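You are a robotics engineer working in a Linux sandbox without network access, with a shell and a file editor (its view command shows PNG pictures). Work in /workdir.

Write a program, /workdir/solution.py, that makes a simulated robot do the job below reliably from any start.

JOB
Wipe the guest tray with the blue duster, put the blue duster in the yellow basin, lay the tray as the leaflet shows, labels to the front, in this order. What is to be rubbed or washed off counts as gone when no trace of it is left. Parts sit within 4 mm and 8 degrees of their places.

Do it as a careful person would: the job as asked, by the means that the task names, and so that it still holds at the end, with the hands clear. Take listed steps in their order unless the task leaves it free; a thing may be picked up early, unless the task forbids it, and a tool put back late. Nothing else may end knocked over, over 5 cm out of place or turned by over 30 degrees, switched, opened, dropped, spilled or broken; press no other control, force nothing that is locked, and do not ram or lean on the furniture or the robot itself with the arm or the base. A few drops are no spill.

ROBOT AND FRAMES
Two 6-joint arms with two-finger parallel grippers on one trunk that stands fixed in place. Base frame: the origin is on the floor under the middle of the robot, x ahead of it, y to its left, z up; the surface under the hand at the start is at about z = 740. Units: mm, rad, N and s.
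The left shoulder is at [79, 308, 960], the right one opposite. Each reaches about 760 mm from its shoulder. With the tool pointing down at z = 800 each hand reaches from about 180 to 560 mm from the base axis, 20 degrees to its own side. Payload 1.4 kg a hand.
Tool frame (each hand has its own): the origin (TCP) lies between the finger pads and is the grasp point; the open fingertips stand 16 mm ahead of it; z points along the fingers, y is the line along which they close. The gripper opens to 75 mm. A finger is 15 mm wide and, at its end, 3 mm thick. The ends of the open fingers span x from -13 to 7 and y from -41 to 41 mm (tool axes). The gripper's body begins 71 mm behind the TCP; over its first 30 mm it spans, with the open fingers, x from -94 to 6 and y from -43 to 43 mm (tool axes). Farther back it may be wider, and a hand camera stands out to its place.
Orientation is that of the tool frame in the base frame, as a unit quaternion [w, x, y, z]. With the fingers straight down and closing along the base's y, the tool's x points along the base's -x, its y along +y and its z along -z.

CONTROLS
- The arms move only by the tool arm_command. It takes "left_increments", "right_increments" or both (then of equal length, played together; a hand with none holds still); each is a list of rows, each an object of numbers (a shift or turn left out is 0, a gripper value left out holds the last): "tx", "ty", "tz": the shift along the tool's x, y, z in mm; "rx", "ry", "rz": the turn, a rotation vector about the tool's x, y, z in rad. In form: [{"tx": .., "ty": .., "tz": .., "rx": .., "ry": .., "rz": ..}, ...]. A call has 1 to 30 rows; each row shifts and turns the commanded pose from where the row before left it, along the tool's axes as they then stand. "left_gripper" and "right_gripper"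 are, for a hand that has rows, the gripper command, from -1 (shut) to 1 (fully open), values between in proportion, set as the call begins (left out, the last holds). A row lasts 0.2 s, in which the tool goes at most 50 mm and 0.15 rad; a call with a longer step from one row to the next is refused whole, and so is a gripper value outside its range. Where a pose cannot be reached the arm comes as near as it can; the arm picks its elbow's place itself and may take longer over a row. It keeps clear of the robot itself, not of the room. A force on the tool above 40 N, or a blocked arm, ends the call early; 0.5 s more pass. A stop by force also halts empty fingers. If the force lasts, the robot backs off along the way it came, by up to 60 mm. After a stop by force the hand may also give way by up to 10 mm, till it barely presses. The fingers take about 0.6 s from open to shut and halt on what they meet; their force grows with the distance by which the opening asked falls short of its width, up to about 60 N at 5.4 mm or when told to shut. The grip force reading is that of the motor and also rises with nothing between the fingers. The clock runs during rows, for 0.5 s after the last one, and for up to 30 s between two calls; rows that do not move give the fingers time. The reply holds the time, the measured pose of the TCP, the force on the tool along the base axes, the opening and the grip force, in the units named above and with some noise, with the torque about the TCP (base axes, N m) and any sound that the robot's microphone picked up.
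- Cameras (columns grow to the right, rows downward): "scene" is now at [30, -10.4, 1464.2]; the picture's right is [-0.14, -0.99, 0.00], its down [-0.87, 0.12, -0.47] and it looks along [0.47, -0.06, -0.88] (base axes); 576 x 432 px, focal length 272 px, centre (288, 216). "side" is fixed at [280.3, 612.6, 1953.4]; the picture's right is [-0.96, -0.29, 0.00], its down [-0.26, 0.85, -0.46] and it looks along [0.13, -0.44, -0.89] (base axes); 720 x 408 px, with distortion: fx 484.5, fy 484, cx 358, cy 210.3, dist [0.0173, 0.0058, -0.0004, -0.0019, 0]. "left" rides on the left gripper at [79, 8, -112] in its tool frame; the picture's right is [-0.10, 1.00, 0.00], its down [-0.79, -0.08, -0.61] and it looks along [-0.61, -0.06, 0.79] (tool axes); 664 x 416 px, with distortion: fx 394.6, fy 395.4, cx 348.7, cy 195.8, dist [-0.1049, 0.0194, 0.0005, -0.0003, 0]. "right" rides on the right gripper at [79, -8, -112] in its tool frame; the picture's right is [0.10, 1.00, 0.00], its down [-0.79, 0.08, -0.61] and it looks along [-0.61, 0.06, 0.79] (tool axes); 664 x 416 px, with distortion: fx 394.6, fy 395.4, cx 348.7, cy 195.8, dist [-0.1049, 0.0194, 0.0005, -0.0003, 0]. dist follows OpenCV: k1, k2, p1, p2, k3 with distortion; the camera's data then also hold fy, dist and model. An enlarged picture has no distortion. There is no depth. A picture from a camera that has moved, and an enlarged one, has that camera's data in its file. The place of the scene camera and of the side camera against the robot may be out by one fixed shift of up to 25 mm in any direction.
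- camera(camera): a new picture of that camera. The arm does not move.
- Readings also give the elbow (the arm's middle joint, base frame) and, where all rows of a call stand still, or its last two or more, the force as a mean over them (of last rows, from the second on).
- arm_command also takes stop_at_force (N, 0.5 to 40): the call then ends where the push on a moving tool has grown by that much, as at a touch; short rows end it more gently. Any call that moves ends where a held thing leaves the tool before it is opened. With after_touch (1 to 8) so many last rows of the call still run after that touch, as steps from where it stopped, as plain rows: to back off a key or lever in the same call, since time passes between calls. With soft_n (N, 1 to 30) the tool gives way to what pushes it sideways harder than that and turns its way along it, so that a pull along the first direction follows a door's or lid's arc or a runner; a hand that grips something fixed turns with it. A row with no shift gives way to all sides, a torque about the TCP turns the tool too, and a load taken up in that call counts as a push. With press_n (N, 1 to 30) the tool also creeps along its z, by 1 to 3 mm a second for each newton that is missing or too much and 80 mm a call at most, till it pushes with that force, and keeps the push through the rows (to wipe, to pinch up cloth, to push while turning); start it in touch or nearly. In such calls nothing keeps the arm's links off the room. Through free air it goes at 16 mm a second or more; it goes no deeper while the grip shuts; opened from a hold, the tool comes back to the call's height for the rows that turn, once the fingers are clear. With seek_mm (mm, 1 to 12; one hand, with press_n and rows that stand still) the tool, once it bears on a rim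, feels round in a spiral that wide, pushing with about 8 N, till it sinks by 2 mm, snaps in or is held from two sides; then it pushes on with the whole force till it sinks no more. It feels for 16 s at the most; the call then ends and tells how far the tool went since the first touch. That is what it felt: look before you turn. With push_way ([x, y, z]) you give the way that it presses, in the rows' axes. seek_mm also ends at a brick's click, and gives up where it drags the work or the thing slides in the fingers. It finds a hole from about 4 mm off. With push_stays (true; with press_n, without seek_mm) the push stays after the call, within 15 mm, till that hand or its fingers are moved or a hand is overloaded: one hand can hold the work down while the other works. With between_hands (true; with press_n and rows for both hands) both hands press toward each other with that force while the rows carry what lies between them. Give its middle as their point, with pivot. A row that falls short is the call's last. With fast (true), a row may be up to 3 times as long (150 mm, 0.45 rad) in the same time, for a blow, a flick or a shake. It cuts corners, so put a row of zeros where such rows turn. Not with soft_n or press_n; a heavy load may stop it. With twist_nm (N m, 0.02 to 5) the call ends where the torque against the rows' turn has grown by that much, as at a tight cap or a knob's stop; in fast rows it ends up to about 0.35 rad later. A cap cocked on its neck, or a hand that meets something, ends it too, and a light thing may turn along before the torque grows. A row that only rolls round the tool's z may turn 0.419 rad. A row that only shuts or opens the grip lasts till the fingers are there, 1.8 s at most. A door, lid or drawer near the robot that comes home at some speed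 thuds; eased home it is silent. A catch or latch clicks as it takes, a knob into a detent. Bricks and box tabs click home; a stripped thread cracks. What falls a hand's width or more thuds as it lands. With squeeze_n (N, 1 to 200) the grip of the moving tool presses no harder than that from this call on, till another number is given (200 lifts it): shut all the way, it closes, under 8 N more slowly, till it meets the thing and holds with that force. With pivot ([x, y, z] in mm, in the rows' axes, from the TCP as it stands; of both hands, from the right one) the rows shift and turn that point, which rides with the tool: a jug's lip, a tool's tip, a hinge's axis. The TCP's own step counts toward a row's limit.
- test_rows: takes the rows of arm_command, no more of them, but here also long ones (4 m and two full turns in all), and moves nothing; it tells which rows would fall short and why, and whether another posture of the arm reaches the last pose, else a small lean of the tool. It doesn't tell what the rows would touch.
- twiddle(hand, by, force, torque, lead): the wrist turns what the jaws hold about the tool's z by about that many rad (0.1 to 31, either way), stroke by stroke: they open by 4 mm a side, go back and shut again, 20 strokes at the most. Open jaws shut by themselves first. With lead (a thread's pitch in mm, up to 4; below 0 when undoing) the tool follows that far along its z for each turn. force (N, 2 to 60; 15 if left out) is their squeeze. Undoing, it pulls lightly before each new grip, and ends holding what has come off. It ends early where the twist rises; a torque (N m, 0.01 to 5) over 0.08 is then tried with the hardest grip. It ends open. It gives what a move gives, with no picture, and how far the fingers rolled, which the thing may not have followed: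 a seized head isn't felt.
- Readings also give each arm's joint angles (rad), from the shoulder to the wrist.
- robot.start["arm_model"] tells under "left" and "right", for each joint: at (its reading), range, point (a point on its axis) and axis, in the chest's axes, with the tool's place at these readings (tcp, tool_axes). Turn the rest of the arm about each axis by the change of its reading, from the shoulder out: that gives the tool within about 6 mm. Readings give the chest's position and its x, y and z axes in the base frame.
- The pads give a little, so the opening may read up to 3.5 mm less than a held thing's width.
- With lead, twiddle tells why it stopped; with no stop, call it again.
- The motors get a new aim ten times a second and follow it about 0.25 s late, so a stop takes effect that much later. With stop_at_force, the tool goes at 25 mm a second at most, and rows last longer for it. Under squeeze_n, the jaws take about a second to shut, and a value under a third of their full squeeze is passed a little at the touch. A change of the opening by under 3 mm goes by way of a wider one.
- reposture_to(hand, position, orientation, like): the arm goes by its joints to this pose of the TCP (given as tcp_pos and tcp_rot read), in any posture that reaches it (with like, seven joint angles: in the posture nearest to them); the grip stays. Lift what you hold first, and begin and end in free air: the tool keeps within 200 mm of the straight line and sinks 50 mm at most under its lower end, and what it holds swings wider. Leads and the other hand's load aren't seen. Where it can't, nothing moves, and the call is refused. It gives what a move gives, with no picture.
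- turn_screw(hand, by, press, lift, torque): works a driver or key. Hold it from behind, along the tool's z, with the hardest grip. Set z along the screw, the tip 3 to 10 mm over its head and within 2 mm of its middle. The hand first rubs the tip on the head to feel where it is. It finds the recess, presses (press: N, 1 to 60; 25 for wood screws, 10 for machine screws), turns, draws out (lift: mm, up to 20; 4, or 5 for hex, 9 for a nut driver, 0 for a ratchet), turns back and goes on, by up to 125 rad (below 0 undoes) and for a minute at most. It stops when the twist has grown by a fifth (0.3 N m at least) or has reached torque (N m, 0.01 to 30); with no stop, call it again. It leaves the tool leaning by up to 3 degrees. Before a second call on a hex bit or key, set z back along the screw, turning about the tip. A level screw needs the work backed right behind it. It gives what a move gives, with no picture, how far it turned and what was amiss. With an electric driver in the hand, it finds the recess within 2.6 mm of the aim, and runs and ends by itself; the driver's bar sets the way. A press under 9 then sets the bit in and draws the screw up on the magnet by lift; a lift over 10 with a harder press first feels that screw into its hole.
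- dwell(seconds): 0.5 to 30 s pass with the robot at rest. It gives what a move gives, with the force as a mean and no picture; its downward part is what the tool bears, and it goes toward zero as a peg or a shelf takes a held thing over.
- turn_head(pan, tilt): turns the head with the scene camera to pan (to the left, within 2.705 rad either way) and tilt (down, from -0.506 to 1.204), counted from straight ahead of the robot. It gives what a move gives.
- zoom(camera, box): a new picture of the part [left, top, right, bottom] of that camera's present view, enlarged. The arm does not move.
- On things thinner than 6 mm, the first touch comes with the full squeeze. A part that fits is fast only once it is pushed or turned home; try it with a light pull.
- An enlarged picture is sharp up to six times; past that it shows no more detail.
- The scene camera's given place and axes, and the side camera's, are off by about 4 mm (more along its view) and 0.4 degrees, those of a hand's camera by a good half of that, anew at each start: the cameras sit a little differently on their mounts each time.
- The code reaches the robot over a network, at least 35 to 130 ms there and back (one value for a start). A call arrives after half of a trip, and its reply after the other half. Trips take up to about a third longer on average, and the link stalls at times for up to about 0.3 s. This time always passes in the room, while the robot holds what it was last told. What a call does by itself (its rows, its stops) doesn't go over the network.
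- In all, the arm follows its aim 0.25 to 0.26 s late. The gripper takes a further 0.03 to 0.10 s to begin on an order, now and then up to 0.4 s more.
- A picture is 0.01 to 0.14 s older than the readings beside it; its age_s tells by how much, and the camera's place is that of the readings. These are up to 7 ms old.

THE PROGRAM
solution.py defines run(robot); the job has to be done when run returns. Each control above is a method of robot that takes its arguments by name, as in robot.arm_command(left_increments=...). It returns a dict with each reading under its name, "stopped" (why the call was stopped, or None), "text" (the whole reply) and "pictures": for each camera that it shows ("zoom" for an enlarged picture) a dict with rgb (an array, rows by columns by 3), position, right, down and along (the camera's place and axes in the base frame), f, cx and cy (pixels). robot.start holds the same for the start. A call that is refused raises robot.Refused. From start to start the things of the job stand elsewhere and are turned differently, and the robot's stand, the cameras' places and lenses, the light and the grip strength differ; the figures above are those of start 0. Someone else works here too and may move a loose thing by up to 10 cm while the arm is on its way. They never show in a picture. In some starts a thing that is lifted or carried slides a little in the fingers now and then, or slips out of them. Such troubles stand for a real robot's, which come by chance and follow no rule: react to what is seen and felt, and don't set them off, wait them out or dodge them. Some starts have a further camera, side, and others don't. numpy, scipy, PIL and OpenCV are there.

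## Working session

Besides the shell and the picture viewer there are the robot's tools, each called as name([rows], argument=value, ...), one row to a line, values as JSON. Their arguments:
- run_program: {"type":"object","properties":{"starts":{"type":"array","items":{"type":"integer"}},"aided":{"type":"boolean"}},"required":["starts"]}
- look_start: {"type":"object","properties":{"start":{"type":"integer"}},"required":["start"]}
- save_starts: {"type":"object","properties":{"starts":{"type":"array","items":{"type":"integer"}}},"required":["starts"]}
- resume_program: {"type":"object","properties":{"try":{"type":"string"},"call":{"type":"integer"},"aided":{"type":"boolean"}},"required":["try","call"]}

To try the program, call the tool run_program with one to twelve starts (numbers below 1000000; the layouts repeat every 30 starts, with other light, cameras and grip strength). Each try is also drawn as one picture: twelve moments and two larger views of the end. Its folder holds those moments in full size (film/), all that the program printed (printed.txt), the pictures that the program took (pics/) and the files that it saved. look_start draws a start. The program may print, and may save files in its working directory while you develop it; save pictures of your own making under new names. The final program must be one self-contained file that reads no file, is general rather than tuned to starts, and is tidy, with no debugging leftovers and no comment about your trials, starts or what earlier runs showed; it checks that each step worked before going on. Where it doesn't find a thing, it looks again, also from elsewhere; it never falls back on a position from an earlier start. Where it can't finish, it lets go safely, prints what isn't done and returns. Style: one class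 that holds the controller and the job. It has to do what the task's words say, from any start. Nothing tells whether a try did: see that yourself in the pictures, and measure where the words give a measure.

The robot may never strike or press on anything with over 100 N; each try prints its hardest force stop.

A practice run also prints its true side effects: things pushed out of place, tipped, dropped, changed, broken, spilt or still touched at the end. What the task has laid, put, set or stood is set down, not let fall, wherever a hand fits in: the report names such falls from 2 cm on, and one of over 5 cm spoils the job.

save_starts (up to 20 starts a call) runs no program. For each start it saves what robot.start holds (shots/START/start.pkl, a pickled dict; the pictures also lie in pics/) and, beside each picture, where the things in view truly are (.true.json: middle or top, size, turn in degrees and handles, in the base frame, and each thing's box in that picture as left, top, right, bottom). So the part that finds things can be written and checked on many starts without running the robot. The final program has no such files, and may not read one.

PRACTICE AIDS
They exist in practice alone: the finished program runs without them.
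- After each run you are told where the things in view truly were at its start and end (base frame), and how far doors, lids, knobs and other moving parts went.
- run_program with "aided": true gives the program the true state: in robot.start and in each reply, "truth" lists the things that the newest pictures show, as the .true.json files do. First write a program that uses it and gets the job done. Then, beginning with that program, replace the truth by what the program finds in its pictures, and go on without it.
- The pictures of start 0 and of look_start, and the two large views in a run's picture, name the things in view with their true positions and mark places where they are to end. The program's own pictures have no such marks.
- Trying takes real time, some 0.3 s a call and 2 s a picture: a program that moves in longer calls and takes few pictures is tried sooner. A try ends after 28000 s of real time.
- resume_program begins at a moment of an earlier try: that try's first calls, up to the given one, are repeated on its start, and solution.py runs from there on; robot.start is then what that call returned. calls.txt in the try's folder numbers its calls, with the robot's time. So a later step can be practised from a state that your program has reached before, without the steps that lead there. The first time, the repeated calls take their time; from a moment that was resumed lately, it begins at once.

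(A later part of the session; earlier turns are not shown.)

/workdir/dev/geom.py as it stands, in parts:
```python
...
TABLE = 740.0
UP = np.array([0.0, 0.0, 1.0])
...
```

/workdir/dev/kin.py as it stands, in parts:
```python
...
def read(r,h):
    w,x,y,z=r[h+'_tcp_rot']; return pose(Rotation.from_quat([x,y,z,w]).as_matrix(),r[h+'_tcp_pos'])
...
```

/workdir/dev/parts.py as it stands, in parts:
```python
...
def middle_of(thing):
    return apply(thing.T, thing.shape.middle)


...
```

```bash
cd /workdir && cat dev/vision.py dev/detect.py
```

```text
# ---------------------------------------------------------------- pictures

def make_view(picture, T):
    rgb = picture["rgb"].astype(np.float32)
    return Record(rgb=rgb, smooth=cv2.GaussianBlur(rgb, (0, 0), 0.7), T=T, f=picture["f"],
                  centre=np.array([picture["cx"], picture["cy"]]) - 0.5)


def given_pose(picture):
    axes = np.c_[picture["right"], picture["down"], picture["along"]]
    return pose(Rotation.from_matrix(axes).as_matrix(), picture["position"])


def project(view, points):
    local = (points - view.T[:3, 3]) @ view.T[:3, :3]
    depth = np.maximum(local[..., 2], 1.0)
    return view.centre + view.f * local[..., :2] / depth[..., None], depth


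def on_level(view, pixels, z):
    """Where the rays through these pixels meet the level z."""
    pixels = np.asarray(pixels, float)
    rays = np.concatenate([(pixels - view.centre) / view.f, np.ones_like(pixels[..., :1])], -1)
    rays = rays @ view.T[:3, :3].T
    return view.T[:3, 3] + rays * ((z - view.T[2, 3]) / rays[..., 2:])


def in_frame(view, pixels, margin=2):
    size = np.array(view.rgb.shape[1::-1])
    return ((pixels > margin) & (pixels < size - 1 - margin)).all(-1)


def sample(image, pixels):
    """Interpolated image values at a two-dimensional array of pixel positions."""
    pixels = pixels.astype(np.float32)
    return np.concatenate([cv2.remap(image, pixels[k:k + 30000], None, cv2.INTER_LINEAR,
                                     borderMode=cv2.BORDER_REPLICATE)
                           for k in range(0, len(pixels), 30000)])


def hidden(eye, points, screen, T, margin):
    """Which points lie behind or in the convex screen (grown by the margin) that stands at T."""
    middle, rays = apply(T, screen.middle) - eye, points - eye
    near = middle @ middle - (rays @ middle) ** 2 / dot(rays, rays) < (screen.radius + 2 * abs(margin)) ** 2
    if near.any():
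        start = screen.planes[:, :3] @ apply(inv(T), eye) + screen.planes[:, 3] - margin
        rate = rays[near] @ T[:3, :3] @ screen.planes[:, :3].T
        cross = -start / np.where(np.abs(rate) < 1e-9, 1e-9, rate)
        enter = np.where(rate < 0, cross, 0).max(1)
        near[near] = enter < np.minimum(np.where(rate >= 0, cross, 1).min(1), 1)
    return near


def contour(shape, T, eye):
    """Points and tangents of the edges that a shape at T shows to an eye."""
    eye = apply(inv(T), eye)
    edges = shape.edges
    points, tangents, first, second = (edges[:, k:k + 3] for k in (0, 3, 6, 9))
    sight = unit(eye - points)
    a, b = dot(first, sight) > 0, dot(second, sight) > 0
    middle = unit(first + second)
    across = unit(np.cross(tangents, sight))
    across *= np.sign(dot(across, middle))[:, None]
    points = points + edges[:, 12:] * np.where((a & b)[:, None], middle, across)
    shown = (a | b) & ~(a & b & (edges[:, 12] > 1.6))
    points, tangents = [points[shown]], [tangents[shown]]
    z, radius, slope = shape.wall.T
    cosine = (radius + slope * (eye[2] - z)) / max(np.hypot(*eye[:2]), 1e-6)
    z, radius, slope, cosine = (v[np.abs(cosine) < 0.98] for v in (z, radius, slope, cosine))
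    for side in (-1, 1):
        angle = np.arctan2(eye[1], eye[0]) + side * np.arccos(cosine)
        c, s = np.cos(angle), np.sin(angle)
        points.append(np.c_[radius * c, radius * s, z])
        tangents.append(unit(np.c_[slope * c, slope * s, np.ones_like(z)]))
    points, tangents = np.vstack(points), np.vstack(tangents)
    for screen in shape.screens:
        shown = ~hidden(eye, points, screen, np.eye(4), -0.6)
        points, tangents = points[shown], tangents[shown]
    return apply(T, points), tangents @ T[:3, :3].T


def unobstructed(eye, points, owners, things):
    """Which points no thing hides; owners holds for each point the id of the thing it lies on."""
    shown = np.ones(len(points), bool)
    for thing in things:
        for screen in thing.shape.screens:
            shown &= (owners == id(thing)) | ~hidden(eye, points, screen, thing.T, thing.shape.halo)
    return shown


def visible_edges(view, things, screens):
    eye = view.T[:3, 3]
    found = [contour(thing.shape, thing.T, eye) for thing in things]
    points, tangents = (np.vstack([f[k] for f in found]) for k in (0, 1))
    owners = np.concatenate([np.full(len(f[0]), id(t)) for f, t in zip(found, things)])
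    pixels, depth = project(view, points)
    along = project(view, points + tangents)[0] - pixels
    keep = in_frame(view, pixels) & (depth > 30) & (np.linalg.norm(along, axis=1) * depth > 0.2 * view.f)
    if keep.any():
        keep[keep] = unobstructed(eye, points[keep], owners[keep], screens)
    return Record(points=points[keep], pixels=pixels[keep], depth=depth[keep], owners=owners[keep],
                  normals=unit(along[keep])[:, ::-1] * [1, -1])


def edge_profiles(view, edges, reach):
    """How strongly the colour steps across each edge, at offsets from -reach to reach pixels."""
    offsets = np.arange(-reach - 1, reach + 2)[None, :, None]
    line = edges.pixels[:, None] + offsets * edges.normals[:, None]
    along = edges.normals[:, None, ::-1] * [1, -1]
    before, centre, after = (sample(view.smooth, line + k * along) for k in (-1.5, 0, 1.5))
    colour = (before + centre + after) / 3
    level = cv2.blur(colour.mean(-1), (5, 1))[:, 1:-1] + 20

    def size(step):
        grey = step.mean(-1, keepdims=True)
        return np.sqrt(grey[..., 0] ** 2 + 1.5 * ((step - grey) ** 2).sum(-1)) / level

    across, lengthwise = size(colour[:, 2:] - colour[:, :-2]), size((after - before)[:, 1:-1])
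    return np.maximum(across - 0.5 * lengthwise, 0) * in_frame(view, line[:, 1:-1], 1)


def edge_peaks(profiles):
    """Saturated strength of each local maximum of the profiles, and its refined offset."""
    before, here, after = profiles[:, :-2], profiles[:, 1:-1], profiles[:, 2:]
    peak = (here >= before) & (here > after)
    shift = 0.5 * (before - after) / np.minimum(before - 2 * here + after, -1e-6)
    offset = np.arange(here.shape[1]) - here.shape[1] // 2 + np.where(peak, shift, 0)
    rival = maximum_filter1d(here, 9, axis=1)
    return peak * here ** 2 / (here ** 2 + 0.05 ** 2) * np.sqrt(here / (rival + 1e-6)), offset


def edge_rates(view, edges, pivot):
    """Pixels that each edge moves across itself for a shift of, and a turn about, the pivot."""
    R = view.T[:3, :3]
    ray = (edges.pixels - view.centre) / view.f
    slope = np.c_[edges.normals, -dot(edges.normals, ray)] * (view.f / edges.depth)[:, None] @ R.T
    return np.c_[slope, np.cross(edges.points - pivot, slope)]


def search_step(strength, rates, rng):
    """The step, in units of its prior spread, that puts the most edges on colour steps."""
    rows, middle = np.arange(len(rates)), strength.shape[1] // 2
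    if len(rows) > 400:
        rows = rng.choice(rows, 400, replace=False)
    strength, rates = strength[rows], rates[rows]
    extent = np.sqrt((rates ** 2).sum(1).mean())
    stiffness = rates.T @ rates / len(rates)
    steps = np.vstack([np.zeros(6), 1.2 * rng.standard_normal((1500, 6))])
    for blur in np.geomspace(max(extent / 3, 1.5), 0.9, 7):
        blurred = strength.copy()
        for d in range(-int(3 * blur), int(3 * blur) + 1):
            blurred = np.maximum(blurred, np.roll(strength, d, 1) * np.exp(-0.5 * (d / blur) ** 2))
        blurred -= 0.7 * blurred.mean(1, keepdims=True)
        columns = np.clip(np.rint(steps @ rates.T).astype(int) + middle, 0, 2 * middle)
        scores = blurred[np.arange(len(rows)), columns].mean(1) - 0.004 * (steps ** 2).sum(1)
        best = steps[np.argsort(-scores)[:40]]
        jitter = np.linalg.cholesky(np.linalg.inv(stiffness / (0.4 * blur) ** 2 + 4 * np.eye(6)))
        steps = np.vstack([best, np.repeat(best, 25, 0) + rng.standard_normal((1000, 6)) @ jitter.T])
    return best[0]


def fit(view, things, screens, pivot, prior):
    """Moves the things as one body until their edges lie on the picture's.

    The prior is the covariance of a shift of, and a turn about, the pivot. The result holds the
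    step, what the picture tells of it (information), and the share of each thing's edges found.
    """
    rng = np.random.default_rng(0)
    root = np.linalg.cholesky(prior)
    moved = [Record(shape=thing.shape, T=thing.T) for thing in things]
    others = [s for s in screens if not any(s is thing for thing in things)]
    result = Record(step=np.zeros(6), information=np.zeros((6, 6)), support=0.0, count=0,
                    shares=[np.nan] * len(things), motion=np.eye(4))
    for stage, width in enumerate((2.5, 2.5, 1.5, 1.0)):
        edges = visible_edges(view, moved, moved + others)
        if len(edges.points) < 12:
            break
        rates = edge_rates(view, edges, pivot + result.step[:3])
        scale = (1.0, 0.25, 0.0, 0.0)[stage]
        extent = scale * np.percentile(np.linalg.norm(rates @ root, axis=1), 80)
        strength, offset = edge_peaks(edge_profiles(view, edges, int(min(3 * extent, 120)) + 7))
        step = np.zeros(6)
        if extent > 1.5:
            step = scale * root @ search_step(strength, scale * rates @ root, rng)
        noise = 0.5 ** 2 + (0.3 * view.f / edges.depth) ** 2
        rows = np.arange(len(rates))
        for _ in range(5):
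            miss = offset - (rates @ step)[:, None]
            match = strength / (1 + (miss / width) ** 2) ** 2
            column = match.argmax(1)
            weight = match[rows, column] / noise / 3
            information = rates.T @ (rates * weight[:, None])
            pull = rates.T @ (weight * offset[rows, column]) - np.linalg.solve(prior, result.step)
            step = np.linalg.solve(information + np.linalg.inv(prior), pull)
        result.step = result.step + step
        result.motion = twist(result.step, pivot)
        for copy, thing in zip(moved, things):
            copy.T = result.motion @ thing.T
        found = (strength * np.exp(-0.5 * miss ** 2 / (2 * noise[:, None]))).max(1)
        result.information, result.support, result.count = information, found.mean(), len(found)
        own = [found[edges.owners == id(copy)] for copy in moved]
        result.shares = [f.mean() if len(f) > 15 else np.nan for f in own]
    return result




# ---------------------------------------------------------------- finding things

SEARCH_AREA = ((130, 900), (-750, 900))


def level_grid(area, step, z):
    (x0, x1), (y0, y1) = area
    x, y = np.meshgrid(np.arange(x0, x1, step), np.arange(y0, y1, step), indexing="ij")
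    return np.stack([x, y, np.full(x.shape, z)], -1)


def table_colour(view):
    """The commonest colour in the middle of the table."""
    pixels = project(view, level_grid(((250, 720), (-480, 620)), 8, TABLE))[0]
    colours = sample(view.smooth, pixels)[in_frame(view, pixels)]
    typical = np.median(colours, 0)
    for reach in (0.3, 0.2, 0.15):
        typical = np.median(colours[np.abs(np.log((colours + 4) / (typical + 4))).max(1) < reach], 0)
    return typical


def colour_maps(view, table):
    """For each known colour, how likely each pixel has it; the maps are half the picture's size."""
    logs = np.log((cv2.pyrDown(view.rgb) + 4) / (table + 4)).astype(np.float32)
    red, blue, light = logs[..., 0] - logs[..., 1], logs[..., 2] - logs[..., 1], logs[..., 1]
    maps = {}
    for name, (r, b, level, level_spread) in COLOURS.items():
        size, angle = float(np.hypot(r, b)), np.arctan2(b, r)
        c, s = float(np.cos(angle)), float(np.sin(angle))
        along, across = 0.018 + 0.2 * size, 0.018 + 0.07 * size
        miss = (((c * red + s * blue - size) / along) ** 2 + ((c * blue - s * red) / across) ** 2
                + ((light - level) / level_spread) ** 2)
        maps[name] = (1 + miss / 8) ** -5.5 / (along * across * level_spread)
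    total = sum(maps.values()) + 0.5
    return {name: likelihood / total for name, likelihood in maps.items()}


def silhouette(view, thing, scale=1.0):
    pixels = project(view, apply(thing.T, thing.shape.skin[:, :3]))[0]
    return cv2.convexHull(np.rint(pixels * scale).astype(np.int32))


def unclaimed(view, likelihood, things):
    """The colour map, made undecided where known things stand."""
    claimed = np.zeros(likelihood.shape, np.uint8)
    for thing in things:
        if thing.shape is not TRAY:
            cv2.fillConvexPoly(claimed, silhouette(view, thing, 0.5), 1)
    return np.where(cv2.dilate(claimed, np.ones((3, 3))), np.float32(0.3), likelihood)


def colour_scores(view, likelihood, shape, rest, places, yaws):
    """For places and turns: how much more of its colour a shape would cover than lie beside it."""
    skin = shape.skin[shape.tinted]
    points, normals = apply(rest, skin[:, :3]), skin[:, 3:] @ rest[:3, :3].T
    footprint = apply(rest, shape.skin[:, :3])
    outward = rz(np.arange(24) * np.pi / 12 + 0.13)[:, :, 0]
    beside = (footprint[(footprint @ outward.T).argmax(0)] + 9 * outward) * [1, 1, 0]
    if shape.turns != ROUND:
        beside = np.r_[beside, (beside + np.roll(beside, 1, 0)) / 2]
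        outward = np.r_[outward, unit(outward + np.roll(outward, 1, 0))]
    keep = normals[:, 2] > -0.5
    points, normals = np.r_[points[keep], beside], np.r_[normals[keep], outward + 0.3 * UP]
    own = np.arange(len(points)) < keep.sum()
    sight = unit(view.T[:3, 3] - places)
    scores = []
    for R in rz(yaws):
        pixels = project(view, places[:, None] + points @ R.T)[0]
        values = sample(likelihood, pixels / 2)
        facing = np.clip(sight @ (normals @ R.T).T + 0.05, 0, 0.3) + 1e-6
        inside, outside = (np.average(values[:, part], 1, facing[:, part]) for part in (own, ~own))
        scores.append(inside - 0.6 * outside)
    return np.array(scores).T


def propose(view, likelihood, shape, rest, area, level, count):
    """The most promising poses of a shape that lies in this way."""
    step = np.clip(shape.radius / 14, 3.5, 10)
    places = level_grid(area, step, level).reshape(-1, 3)
    pixels = project(view, places + apply(rest, shape.middle))[0]
    size = max(int(0.2 * min(shape.radius, 120) * view.f / 800), 1)
    near = sample(cv2.blur(likelihood, (size, size)), pixels[:, None] / 2)[:, 0]
    places = places[(near > 0.33) & in_frame(view, pixels)]
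    if not len(places):
        return []
    turns = shape.turns if abs(rest[2, 2]) > 0.9 else ONE_WAY
    yaws = np.zeros(1) if turns == ROUND else np.arange(0, 2 * np.pi / turns - 0.01, np.pi / 24)
    rough = colour_scores(view, likelihood, shape, rest, places, yaws[::4]).max(1)
    places = places[np.argsort(-rough)[:700]]
    scores = colour_scores(view, likelihood, shape, rest, places, yaws)
    found = []
    while len(found) < count and scores.max() > 0.25:
        i, j = np.unravel_index(scores.argmax(), scores.shape)
        found.append((flat(*places[i], yaws[j]) @ rest, scores[i, j]))
        close = np.linalg.norm(places - places[i], axis=1) < 3.5 * step
        scores[np.ix_(close, np.abs(wrap(yaws - yaws[j], 2 * np.pi / turns)) < 0.45)] = 0
    return found


def fit_level(view, thing, screens, shift, turn):
    """Fits a thing that may only have slid and turned on what it stands on."""
    if thing.shape.turns == ROUND and abs(thing.T[2, 2]) > 0.9:
        turn = 1e-4
    return fit(view, [thing], screens, middle_of(thing), spread(shift, shift, 0.01, 1e-4, 1e-4, turn))


def overlap(a, b):
    """Whether two things would stand in one another."""
    if np.linalg.norm(middle_of(a) - middle_of(b)) > a.shape.radius + b.shape.radius:
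        return False
    return any(distance(np.r_[apply(p.T, p.shape.skin[:, :3]), [middle_of(p)]], body, q.T).min() < -3
               for p, q in ((a, b), (b, a)) for body in q.shape.solids)


def support_level(place, known):
    """The height of the table, or of the floor of the tray or the basin, at this place."""
    for thing in known:
        if thing.shape in (TRAY, BASIN):
            body = thing.shape.solids[0]
            if (np.abs(apply(inv(thing.T), place)[:2]) < [body.length / 2, body.width / 2]).all():
                return thing.T[2, 3] + thing.shape.floor
    return TABLE


def candidates(view, maps, thing, known, rests, area, count):
    """Poses that a thing may have, each with a measure of how well the picture bears it out."""
    likelihood = unclaimed(view, maps[thing.colour], known)
    found = []
    for rest in rests:
        for T, tint in propose(view, likelihood, thing.shape, rest, area, TABLE, count):
            trial = Record(shape=thing.shape, colour=thing.colour, T=T)
            trial.T[2, 3] += support_level(middle_of(trial), known) - TABLE
            result = fit_level(view, trial, known + [PLATE], 3 + thing.shape.radius / 40,
                               min(0.15, 8 / thing.shape.radius))
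            trial.T = result.motion @ trial.T
            place = (middle_of(trial) * [1, 1, 0] + TABLE * UP - 0 * UP)[None]
            turn = trial.T @ inv(rest)
            tint = colour_scores(view, likelihood, thing.shape, rest, turn[None, :3, 3],
                                 np.array([heading(turn)]))[0, 0]
            shown = result.count / len(contour(thing.shape, trial.T, view.T[:3, 3])[0])
            trial.merit = result.support / thing.shape.crisp * min(0.5 + tint, 1) * min(0.4 + shown, 1)
            trial.info = (result.support, tint, shown)
            found.append(trial)
    return found


def find(view, maps, missing, known, tumbled=False, area=SEARCH_AREA):
    """Gives those of the missing things that the picture shows their poses; the clearest go first."""
    missing, known = list(missing), list(known)
    for least, count in ((0.85, 2), (0.75, 4), (0.6, 6)):
        found = []
        for kind in {(id(thing.shape), thing.colour): thing for thing in missing}.values():
            alike = sum(thing.shape is kind.shape and thing.colour == kind.colour for thing in missing)
            rests = kind.shape.rests if tumbled else kind.shape.rests[:1]
            found += candidates(view, maps, kind, known, rests, area, count * alike)
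        for trial in sorted(found, key=lambda trial: -trial.merit):
            takers = [thing for thing in missing if thing.shape is trial.shape and thing.colour == trial.colour]
            if takers and trial.merit > least and not any(overlap(trial, other) for other in known):
                takers[0].T = trial.T
                takers[0].info = (trial.merit,) + trial.info
                missing = [thing for thing in missing if thing is not takers[0]]
                known.append(takers[0])


def find_tray(view, maps, tray):
    """Finds the tray and corrects the camera's height and lean, so that it lies on the table."""
    best = None
    for T, _ in propose(view, maps["tray"], TRAY, np.eye(4), SEARCH_AREA, TABLE, 3):
        trial = Record(shape=TRAY, T=T)
        for prior in (spread(10, 10, 18, 0.01, 0.01, 0.05), spread(3, 3, 6, 0.007, 0.007, 0.01)):
            result = fit(view, [trial], [PLATE], trial.T[:3, 3], prior)
            trial.T = result.motion @ trial.T
        if result.support > (best.support if best else 0.6 * TRAY.crisp):
            best = Record(support=result.support, T=trial.T)
    if best:
        eye = view.T[:3, 3]
        lean = twist(np.r_[0, 0, 0, np.cross(best.T[:3, 2], UP)], eye)
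        level = lean @ best.T
        view.T = shifted(lean @ view.T, (TABLE - level[2, 3]) * UP)
        yaw = heading(level)
        tray.T = flat(*level[:2, 3], TABLE, yaw if rz(yaw)[:, 1] @ (level[:3, 3] * [1, 1, 0]) > 0 else yaw + np.pi)
        tray.info = (best.support,)
```

```bash
cd /workdir && cat dev/arm.py dev/ctl.py dev/viz.py dev/data.py dev/load.py py tmp/det.py
```

```text
# ---------------------------------------------------------------- the arms
# Joints, from the shoulder out: swing, lift, elbow, wrist pitch, wrist roll, spin.

SIDES = {"left": 1.0, "right": -1.0}
JOINT_AXES = (2, 1, 1, 1, 0, 2)
LINKS = np.array([[20, 0, 0], [0, 0, 264], [-60, 0, 245], [0, 0, 74], [0, 0, 0], [44, 0, 166.3]])
JOINT_LOW = np.array([-2.55, -1.53, 0.26, -1.536, -1.53, -2.059])
JOINT_HIGH = np.array([2.55, 2.05, 3.05, 1.536, 1.53, 2.059])
FRICTION = np.array([4.5, 15.5, 6.5, 7.5, 9.3, 6.3]) / 1000
SAG = np.array([0.0, -1.3, -2.6, 0.0, 0.0, 0.0]) / 1000
SCATTER = np.array([1.8, 3.5, 4.5, 3.5, 2.2, 2.6]) / 1000
BACKLASH = np.array([3.0, 0.0, 0.0, 0.0, 2.0, 1.0]) / 1000
FULL_OPENING = 75.0


def chain(side, q):
    """Points on the joints' axes, the axes and the tool's pose, for one or many sets of angles."""
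    R, p = np.eye(3), np.array([60, 300 * side, 960]) + np.zeros(q.shape[:-1] + (3,))
    points, axes = [], []
    for k, (axis, link) in enumerate(zip(JOINT_AXES, LINKS)):
        R = R @ about(axis, q[..., k])
        points.append(p)
        axes.append(R[..., axis])
        p = p + R @ link
    return np.stack(points, -2), np.stack(axes, -2), pose(R, p)


def tool_pose(side, q):
    return chain(side, q)[2]


def joint_rates(side, q, point):
    """How a point that rides on the tool shifts and turns with each joint."""
    points, axes, _ = chain(side, q)
    return np.c_[np.cross(axes, point - points), axes].T


def solve_joints(side, T):
    """Joint angles for one or many tool poses; not a number where the arm is too short."""
    wrist = T[..., :3, 3] - T[..., :3, :3] @ LINKS[5] - [60, 300 * side, 960]
    swing = np.arctan2(wrist[..., 1], wrist[..., 0])
    M = rz(-swing) @ T[..., :3, :3]
    pitch = np.arctan2(M[..., 0, 2], M[..., 2, 2]) % (2 * np.pi)
    out = np.hypot(wrist[..., 0], wrist[..., 1]) - LINKS[0, 0] - LINKS[3, 2] * np.sin(pitch)
    up = wrist[..., 2] - LINKS[3, 2] * np.cos(pitch)
    upper, fore = np.linalg.norm(LINKS[1:3], axis=1)
    cosine = (out ** 2 + up ** 2 - upper ** 2 - fore ** 2) / (2 * upper * fore)
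    bend = np.arccos(np.where(np.abs(cosine) < 1, cosine, np.nan))
    lift = np.arctan2(out, up) - np.arctan2(fore * np.sin(bend), upper + fore * cosine)
    elbow = bend + np.arctan2(-LINKS[2, 0], LINKS[2, 2])
    return np.stack([swing, lift, elbow, pitch - lift - elbow, -np.arcsin(M[..., 1, 2].clip(-1, 1)),
                     np.arctan2(M[..., 1, 0], M[..., 1, 1])], -1)


def joint_room(q):
    """How far the angles stay from the nearest limit, the stretched elbow counting as nearer."""
    room = np.minimum(q - JOINT_LOW - [0, 0, 0.25, 0, 0, 0], JOINT_HIGH - q).min(-1)
    return np.nan_to_num(room, nan=-1.0)


def read_joints(reply, name):
    """The joint angles of a reply, refined by the tool's place, which is given more finely."""
    side, raw = SIDES[name], reply[name + "_joint angles"]
    q = np.array([-side * raw[0], raw[1], raw[3], raw[4], side * (np.pi / 2 - raw[5]), -side * raw[6]])
    place = tool_pose(side, q)[:3, 3]
    rates = joint_rates(side, q, place)[:3]
    return q + rates.T @ np.linalg.solve(rates @ rates.T + 300 ** 2 * np.eye(3),
                                         reply[name + "_tcp_pos"] - place)


def row_between(A, B):
    step = inv(A) @ B
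    return np.r_[step[:3, 3], rotvec(step[:3, :3])]


def joint_line(start, end, count):
    return start + (end - start) * np.linspace(0, 1, count + 1)[1:, None]


def tool_line(A, B, step):
    """Poses that lead straight from A to B, about a step apart."""
    move = between(A, B)
    count = int(max(np.linalg.norm(move[:3]) / step, np.linalg.norm(move[3:]) / 0.12)) + 1
    return np.array([twist(move * k / count, A[:3, 3]) @ A for k in range(1, count + 1)])


def finger_section(z):
    """Back edge and thickness of a finger at this height along the tool."""
    levels = (-70, -50, -40, -30, -15, 0, 16)
    return (np.interp(z, levels, (-97, -86, -62, -50, -35, -22, -6)),
            np.interp(z, levels, (28, 28, 25, 18, 10, 6, 3)))


def hand_spheres():
    """Spheres that fill the hand: x, y, z, radius, and which way each moves as the fingers open."""
    rows = []
    for z in (14.5, 9, 3, -4, -12, -21, -31, -42, -56):
        back, thickness = finger_section(z)
        radius = thickness / 2
        count = int((7 - back - thickness) / max(thickness, 6)) + 2
        for x in np.linspace(back + radius, 7 - radius, count):
            rows += [[x, side * radius, z, radius, side] for side in (-1, 1)]
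    rows += [[x, y, -84, 15, 0] for x in np.linspace(-84, -6, 5) for y in (-30, -10, 10, 30)]
    rows += [[-44, 0, z, radius, 0] for z, radius in ((-115, 36), (-145, 38), (-172, 45))]
    rows += [[x, 0, -113, 11, 0] for x in (10, 30, 50)] + [[80, y, -114, 20, 0] for y in (-8, 8)]
    return np.array(rows)


HAND_SPHERES = hand_spheres()


def hand_points(opening):
    """Middles of the hand's spheres in the tool frame, for one or many openings."""
    sideways = np.asarray(opening, float)[..., None] / 2 * HAND_SPHERES[:, 4]
    return HAND_SPHERES[:, :3] + sideways[..., None] * [0, 1, 0]


def hand_shape(opening):
    """The hand as something that hides things from a camera."""
    def section(z, side):
        back, thickness = finger_section(z)
        return [[x, side * (opening / 2 + y), z] for x in (7, back) for y in (0, thickness)]

    fingers = [convex(section(low, side) + section(high, side))
               for side in (-1, 1) for low, high in ((16, -15), (-15, -40), (-40, -70))]
    return Record(halo=3.0, screens=fingers + [box((-97, 8), (-45, 45), (-100, -68)),
                                               box((-84, -4), (-40, 40), (-215, -100))])


def arm_shape(side, q):
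    """The links of an arm and its camera as something that hides things from the head."""
    points, _, T = chain(side, q)
    cube = box((-1, 1), (-1, 1), (-1, 1)).points
    links = [(points[1], points[2], 42), (points[2], points[3], 45), (points[3], points[4], 42),
             (apply(T, [0, 0, -113]), apply(T, [80, 0, -113]), 22)]
    return Record(halo=12.0, screens=[convex(np.r_[a + r * cube, b + r * cube]) for a, b, r in links])


class GuestTray:
    """Controls the two arms and the cameras, and does the job with them."""

    def __init__(self, robot):
        self.robot = robot
        self.arms = [self.make_arm(name) for name in SIDES]

    def make_arm(self, name):
        start = self.robot.start
        q = read_joints(start, name)
        return Record(name=name, side=SIDES[name], q=q, aim=q.copy(), command=tool_pose(SIDES[name], q))
def draw(view,things,screens=None,s=2,crop=None,gamma=0.7,col=(255,0,0)):
    im=(255*(view.rgb/255)**gamma).astype('u1'); e=visible_edges(view,things,things if screens is None else screens)
    x0=y0=0
    if crop:
        x0,y0=np.maximum(e.pixels.min(0)-crop,0).astype(int); x1,y1=(e.pixels.max(0)+crop).astype(int); im=im[y0:y1,x0:x1]
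    im=cv2.resize(im,None,fx=s,fy=s,interpolation=cv2.INTER_CUBIC)
    for u in e.pixels:
        c=((u-[x0,y0]+0.5)*s-0.5)*16; cv2.circle(im,(int(c[0]),int(c[1])),16,col,-1,cv2.LINE_AA,4)
    return im
def sheet(I,w=1600):
    R=[];row=[]
    for i in I:
        if row and sum(x.shape[1] for x in row)+i.shape[1]>w: R.append(row);row=[]
        row.append(i)
    R.append(row); O=[]
    W=max(sum(x.shape[1] for x in r) for r in R)
    for r in R:
        h=max(x.shape[0] for x in r); o=np.zeros((h,W,3),'u1'); x0=0
        for x in r: o[:x.shape[0],x0:x0+x.shape[1]]=x; x0+=x.shape[1]
        O.append(o)
    return np.vstack(O)
import glob,json,cv2,pickle,numpy as np
def loadpic(f):
    p=json.load(open(f[:-4]+'.json'))
    for k in('position','right','down','along'): p[k]=np.array(p[k])
    p['rgb']=cv2.imread(f)[:,:,::-1].copy(); return p
def mosaic(s):
    d=sorted(glob.glob(f'/workdir/runs/*_start{s}/mosaic.png'))[-1]
    m=pickle.load(open(d[:-3]+'pkl','rb'))['mosaic']; m['rgb']=cv2.imread(d)[:,:,::-1].copy(); return m
def truth(s):
    T={}
    for c in ['scene','side','left','right']:
        try:
            for t in json.load(open(f'/workdir/shots/{s}/pics/000_{c}.true.json'))['things']: T[t['name']]=t
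        except FileNotFoundError: pass
    return T
def save(f,rgb): cv2.imwrite(f,np.ascontiguousarray(rgb[:,:,::-1]))
import os,sys,pickle
sys.path.insert(0,'/workdir/dev')
for _f in ('geom','shapes','parts','vision','detect','labels','arm','plan','viz'):
    if os.path.exists(f'/workdir/dev/{_f}.py'): exec(compile(open(f'/workdir/dev/{_f}.py').read(),f'/workdir/dev/{_f}.py','exec'))
from data import *
np.set_printoptions(precision=2,suppress=True,linewidth=200)
#!/bin/bash
cd /workdir/dev; PYTHONPATH=/workdir/dev:$PYTHONPATH OPENBLAS_NUM_THREADS=1 exec python3 "$@"
from load import *
NAME={'guest tray':'tray','teak bottle stand':'bottle stand','teak carton rack':'carton rack','dental kit carton':'dental kit','vanity kit carton':'vanity kit','shower cap carton':'shower cap','grey soap dish':'soap dish','wrapped guest soap':'soap','teak coaster':'coaster','tooth glass':'glass','shampoo miniature':'shampoo','conditioner miniature':'conditioner','shower gel miniature':'shower gel','body lotion miniature':'body lotion','basin':'basin'}
def survey(s):
    m=mosaic(s); v=make_view(m,shifted(given_pose(m),[0,0,0])); W=make_things(); t0=time.time()
    maps=colour_maps(v,table_colour(v)); find_tray(v,maps,W['tray']); t1=time.time()
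    known=lambda:[t for t in W.values() if t.T is not None]
    find(v,maps,[W['leaflet'],W['basin']],known()); t2=time.time()
    find(v,maps,[t for t in W.values() if t.T is None],known()); t3=time.time()
    return v,W,(t1-t0,t2-t1,t3-t2)
def compare(s,W):
    A=[];B=[];N=[];Y=[]
    for n,t in truth(s).items():
        if n not in NAME: continue
        c=np.array(t.get('centre',t.get('top'))[:2]); C=[o for o in W.values() if (o.name==NAME[n] or NAME[n] in('coaster','glass') and NAME[n] in o.name) and o.T is not None]
        if not C: continue
        o=min(C,key=lambda o:np.linalg.norm(o.T[:2,3]-c)); A.append(o.T[:2,3]);B.append(c);N.append(o.name);Y.append(0 if o.shape.turns==ROUND else np.degrees(wrap(heading(o.T)-np.radians(t['yaw']),np.pi)))
    A=np.array(A);B=np.array(B); d=B-A; ok=np.linalg.norm(d-np.median(d,0),axis=1)<12
    a=A-A[ok].mean(0); b=B-B[ok].mean(0); z=((b[ok]@[1,1j])*np.conj(a[ok]@[1,1j])).sum(); e=np.abs((b@[1,1j])-(a@[1,1j])*z/abs(z))
    return 'shift %s scale %.4f rms %.1f'%(np.median(d,0).round(),abs(z)/(a[ok]**2).sum(),np.sqrt((e[ok]**2).mean())),[(n,round(x,1),round(y)) for n,x,y in zip(N,e.tolist(),Y) if x>2.5 or abs(y)>2.5]
if __name__=='__main__':
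  for s in map(int,sys.argv[1:]):
    v,W,t=survey(s); print(s,np.round(t,1),'missing',[o.name for o in W.values() if o.T is None],*compare(s,W),'weak',[(o.name,np.round(o.info,2).tolist()) for o in W.values() if o.T is not None and len(o.info)>1 and o.info[0]<0.85],flush=True)
    pickle.dump((v.T,{n:(o.T,getattr(o,'info',None)) for n,o in W.items()}),open(f'/workdir/tmp/w{s}.pkl','wb'))
```

```bash
cd /workdir && python3 - <<'E'
import re
p='dev/detect.py'; s=open(p).read()
s=s.replace("if thing.shape in (TRAY, BASIN):","if thing.shape is TRAY or thing.shape is BASIN:")
s=s.replace("            place = (middle_of(trial) * [1, 1, 0] + TABLE * UP - 0 * UP)[None]\n","")
open(p,'w').write(s)
E
(./py ../tmp/det.py 0 1 2 3 4 5 > tmp/d0.txt 2>&1 &) ; ./py ../tmp/det.py 6 7 8 9 10 11 > tmp/d1.txt 2>&1; sleep 5; cat tmp/d0.txt tmp/d1.txt; cat tmp/e6.py
```

```text
0 [ 0.6  3.3 11.7] missing ['leaflet', 'basin', 'soap'] shift [3. 1.] scale 1.0000 rms 0.3 [] weak []
1 [ 0.6  3.3 14.1] missing ['leaflet', 'basin', 'soap'] shift [5. 2.] scale 1.0010 rms 0.9 [('soap dish', 2.7, 0)] weak []
2 [ 0.6  2.9 13.7] missing ['leaflet', 'basin', 'dental kit'] shift [-3. -3.] scale 0.9756 rms 5.9 [('tray', 10.3, 0), ('bottle stand', 3.8, 0), ('shampoo', 6.9, 0), ('shower gel', 6.9, 0), ('body lotion', 8.8, 0), ('carton rack', 5.5, 0), ('shower cap', 2.9, 0), ('soap dish', 4.2, 0), ('soap', 4.7, 1), ('front coaster', 13.4, 0), ('front glass', 147.0, 0)] weak [('front coaster', [0.84, 0.59, 0.82, 1.0]), ('conditioner', [0.85, 0.68, 0.85, 1.0]), ('body lotion', [0.79, 0.63, 0.88, 1.0]), ('back glass', [0.78, 0.43, 0.56, 1.0]), ('front glass', [0.78, 0.43, 0.56, 1.0]), ('back cover', [0.76, 0.61, 0.96, 1.0]), ('front cover', [0.72, 0.57, 0.94, 1.0])]
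3 [ 0.6  3.3 12.5] missing ['basin', 'soap'] shift [-4. -3.] scale 1.0010 rms 0.8 [('back glass', 386.9, 0)] weak [('leaflet', [0.61, 0.54, 0.79, 0.52])]
4 [ 0.7  3.5 13.8] missing ['leaflet', 'basin', 'soap'] shift [-2. -4.] scale 0.9995 rms 0.3 [('back glass', 284.5, 0)] weak []
5 [ 0.7  3.3 12.4] missing ['leaflet', 'basin', 'shower cap'] shift [-2.  5.] scale 1.0005 rms 0.5 [] weak []
6 [ 0.6  3.2 11.8] missing ['leaflet', 'basin', 'soap dish'] shift [2. 9.] scale 1.0005 rms 0.5 [('front glass', 278.0, 0)] weak []
7 [ 0.6  2.9 17. ] missing ['leaflet', 'basin', 'conditioner', 'soap'] shift [-16.  -3.] scale 0.9662 rms 5.1 [('tray', 18.1, 0), ('bottle stand', 8.5, 0), ('shampoo', 5.7, 0), ('shower gel', 2.8, 0), ('body lotion', 6.3, 0), ('carton rack', 3.7, 0), ('vanity kit', 14.7, 0), ('soap dish', 6.5, -2), ('back coaster', 20.7, 0), ('front glass', 126.2, 0)] weak [('bottle stand', [0.74, 0.52, 0.76, 1.0]), ('soap dish', [0.82, 0.45, 0.73, 1.0]), ('back coaster', [0.83, 0.58, 0.84, 1.0]), ('front coaster', [0.74, 0.52, 0.73, 1.0]), ('vanity kit', [0.73, 0.58, 0.95, 1.0]), ('shower gel', [0.73, 0.58, 0.69, 1.0]), ('body lotion', [0.75, 0.6, 0.89, 1.0]), ('back glass', [0.74, 0.41, 0.51, 1.0]), ('front glass', [0.74, 0.41, 0.51, 1.0]), ('back cover', [0.71, 0.57, 0.94, 1.0]), ('front cover', [0.68, 0.54, 0.96, 1.0])]
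8 [ 0.7  3.3 14.6] missing ['leaflet', 'basin', 'vanity kit', 'shower cap', 'dental kit'] shift [-4. -9.] scale 0.9997 rms 0.5 [] weak []
9 [ 0.6  3.3 12.2] missing ['leaflet', 'basin', 'shower cap'] shift [-0. -1.] scale 0.9980 rms 2.1 [('tray', 6.2, 0), ('back glass', 145.1, 0)] weak []
10 [ 0.6  3.2 11.3] missing ['leaflet', 'basin'] shift [4. 4.] scale 1.0003 rms 0.5 [('front glass', 184.9, 0)] weak []
11 [ 1.1  3.4 14.2] missing ['leaflet', 'basin', 'soap'] shift [-14.  -2.] scale 0.9693 rms 5.4 [('tray', 17.8, 0), ('bottle stand', 8.3, 0), ('shower gel', 2.8, 0), ('body lotion', 3.7, 0), ('carton rack', 13.7, 0), ('dental kit', 6.6, 1), ('vanity kit', 5.0, 0), ('shower cap', 3.8, 1), ('soap dish', 5.1, 1), ('back coaster', 16.4, 0), ('front glass', 9.2, 0)] weak [('bottle stand', [0.73, 0.51, 0.84, 1.0]), ('front coaster', [0.82, 0.58, 0.8, 1.0]), ('conditioner', [0.74, 0.59, 0.89, 1.0]), ('shower gel', [0.7, 0.56, 0.68, 1.0]), ('body lotion', [0.8, 0.64, 0.86, 1.0]), ('back glass', [0.83, 0.46, 0.56, 1.0]), ('front glass', [0.83, 0.45, 0.56, 1.0]), ('back cover', [0.69, 0.55, 0.96, 1.0]), ('front cover', [0.69, 0.55, 0.95, 1.0])]
import pickle
def run(robot):
    r=robot.start
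    Q={h:read_joints(r,h) for h in SIDES}; G={h:np.array([1.75*SIDES[h],-0.2,1.9,1.4,0,0]) for h in SIDES}
    inc={}
    for h in SIDES:
        P=tool_pose(SIDES[h],np.vstack([Q[h],joint_line(Q[h],G[h],28)]))
        inc[h+'_increments']=[dict(zip(('tx','ty','tz','rx','ry','rz'),map(float,row_between(a,b)))) for a,b in zip(P,P[1:])]
    pan=r['head pan, tilt'][0]
    r=robot.arm_command(**inc); print(pan,r['stopped'])
    r=robot.turn_head(pan=0.1+0.4*pan,tilt=1.05); base=robot.camera(camera='scene')['pictures']['scene']
    T=[[robot.zoom(camera='scene',box=[144*i,108*j,144*i+144,108*j+108])['pictures']['zoom'] for i in range(4)] for j in range(3)]
    m=dict(T[0][0]); rgb=np.vstack([np.hstack([p['rgb'] for p in row]) for row in T]); del m['rgb']
    cv2.imwrite('mosaic.png',rgb[:,:,::-1]); pickle.dump(dict(mosaic=m,base=base,r={k:v for k,v in r.items() if k!='pictures'}),open('mosaic.pkl','wb'))
```

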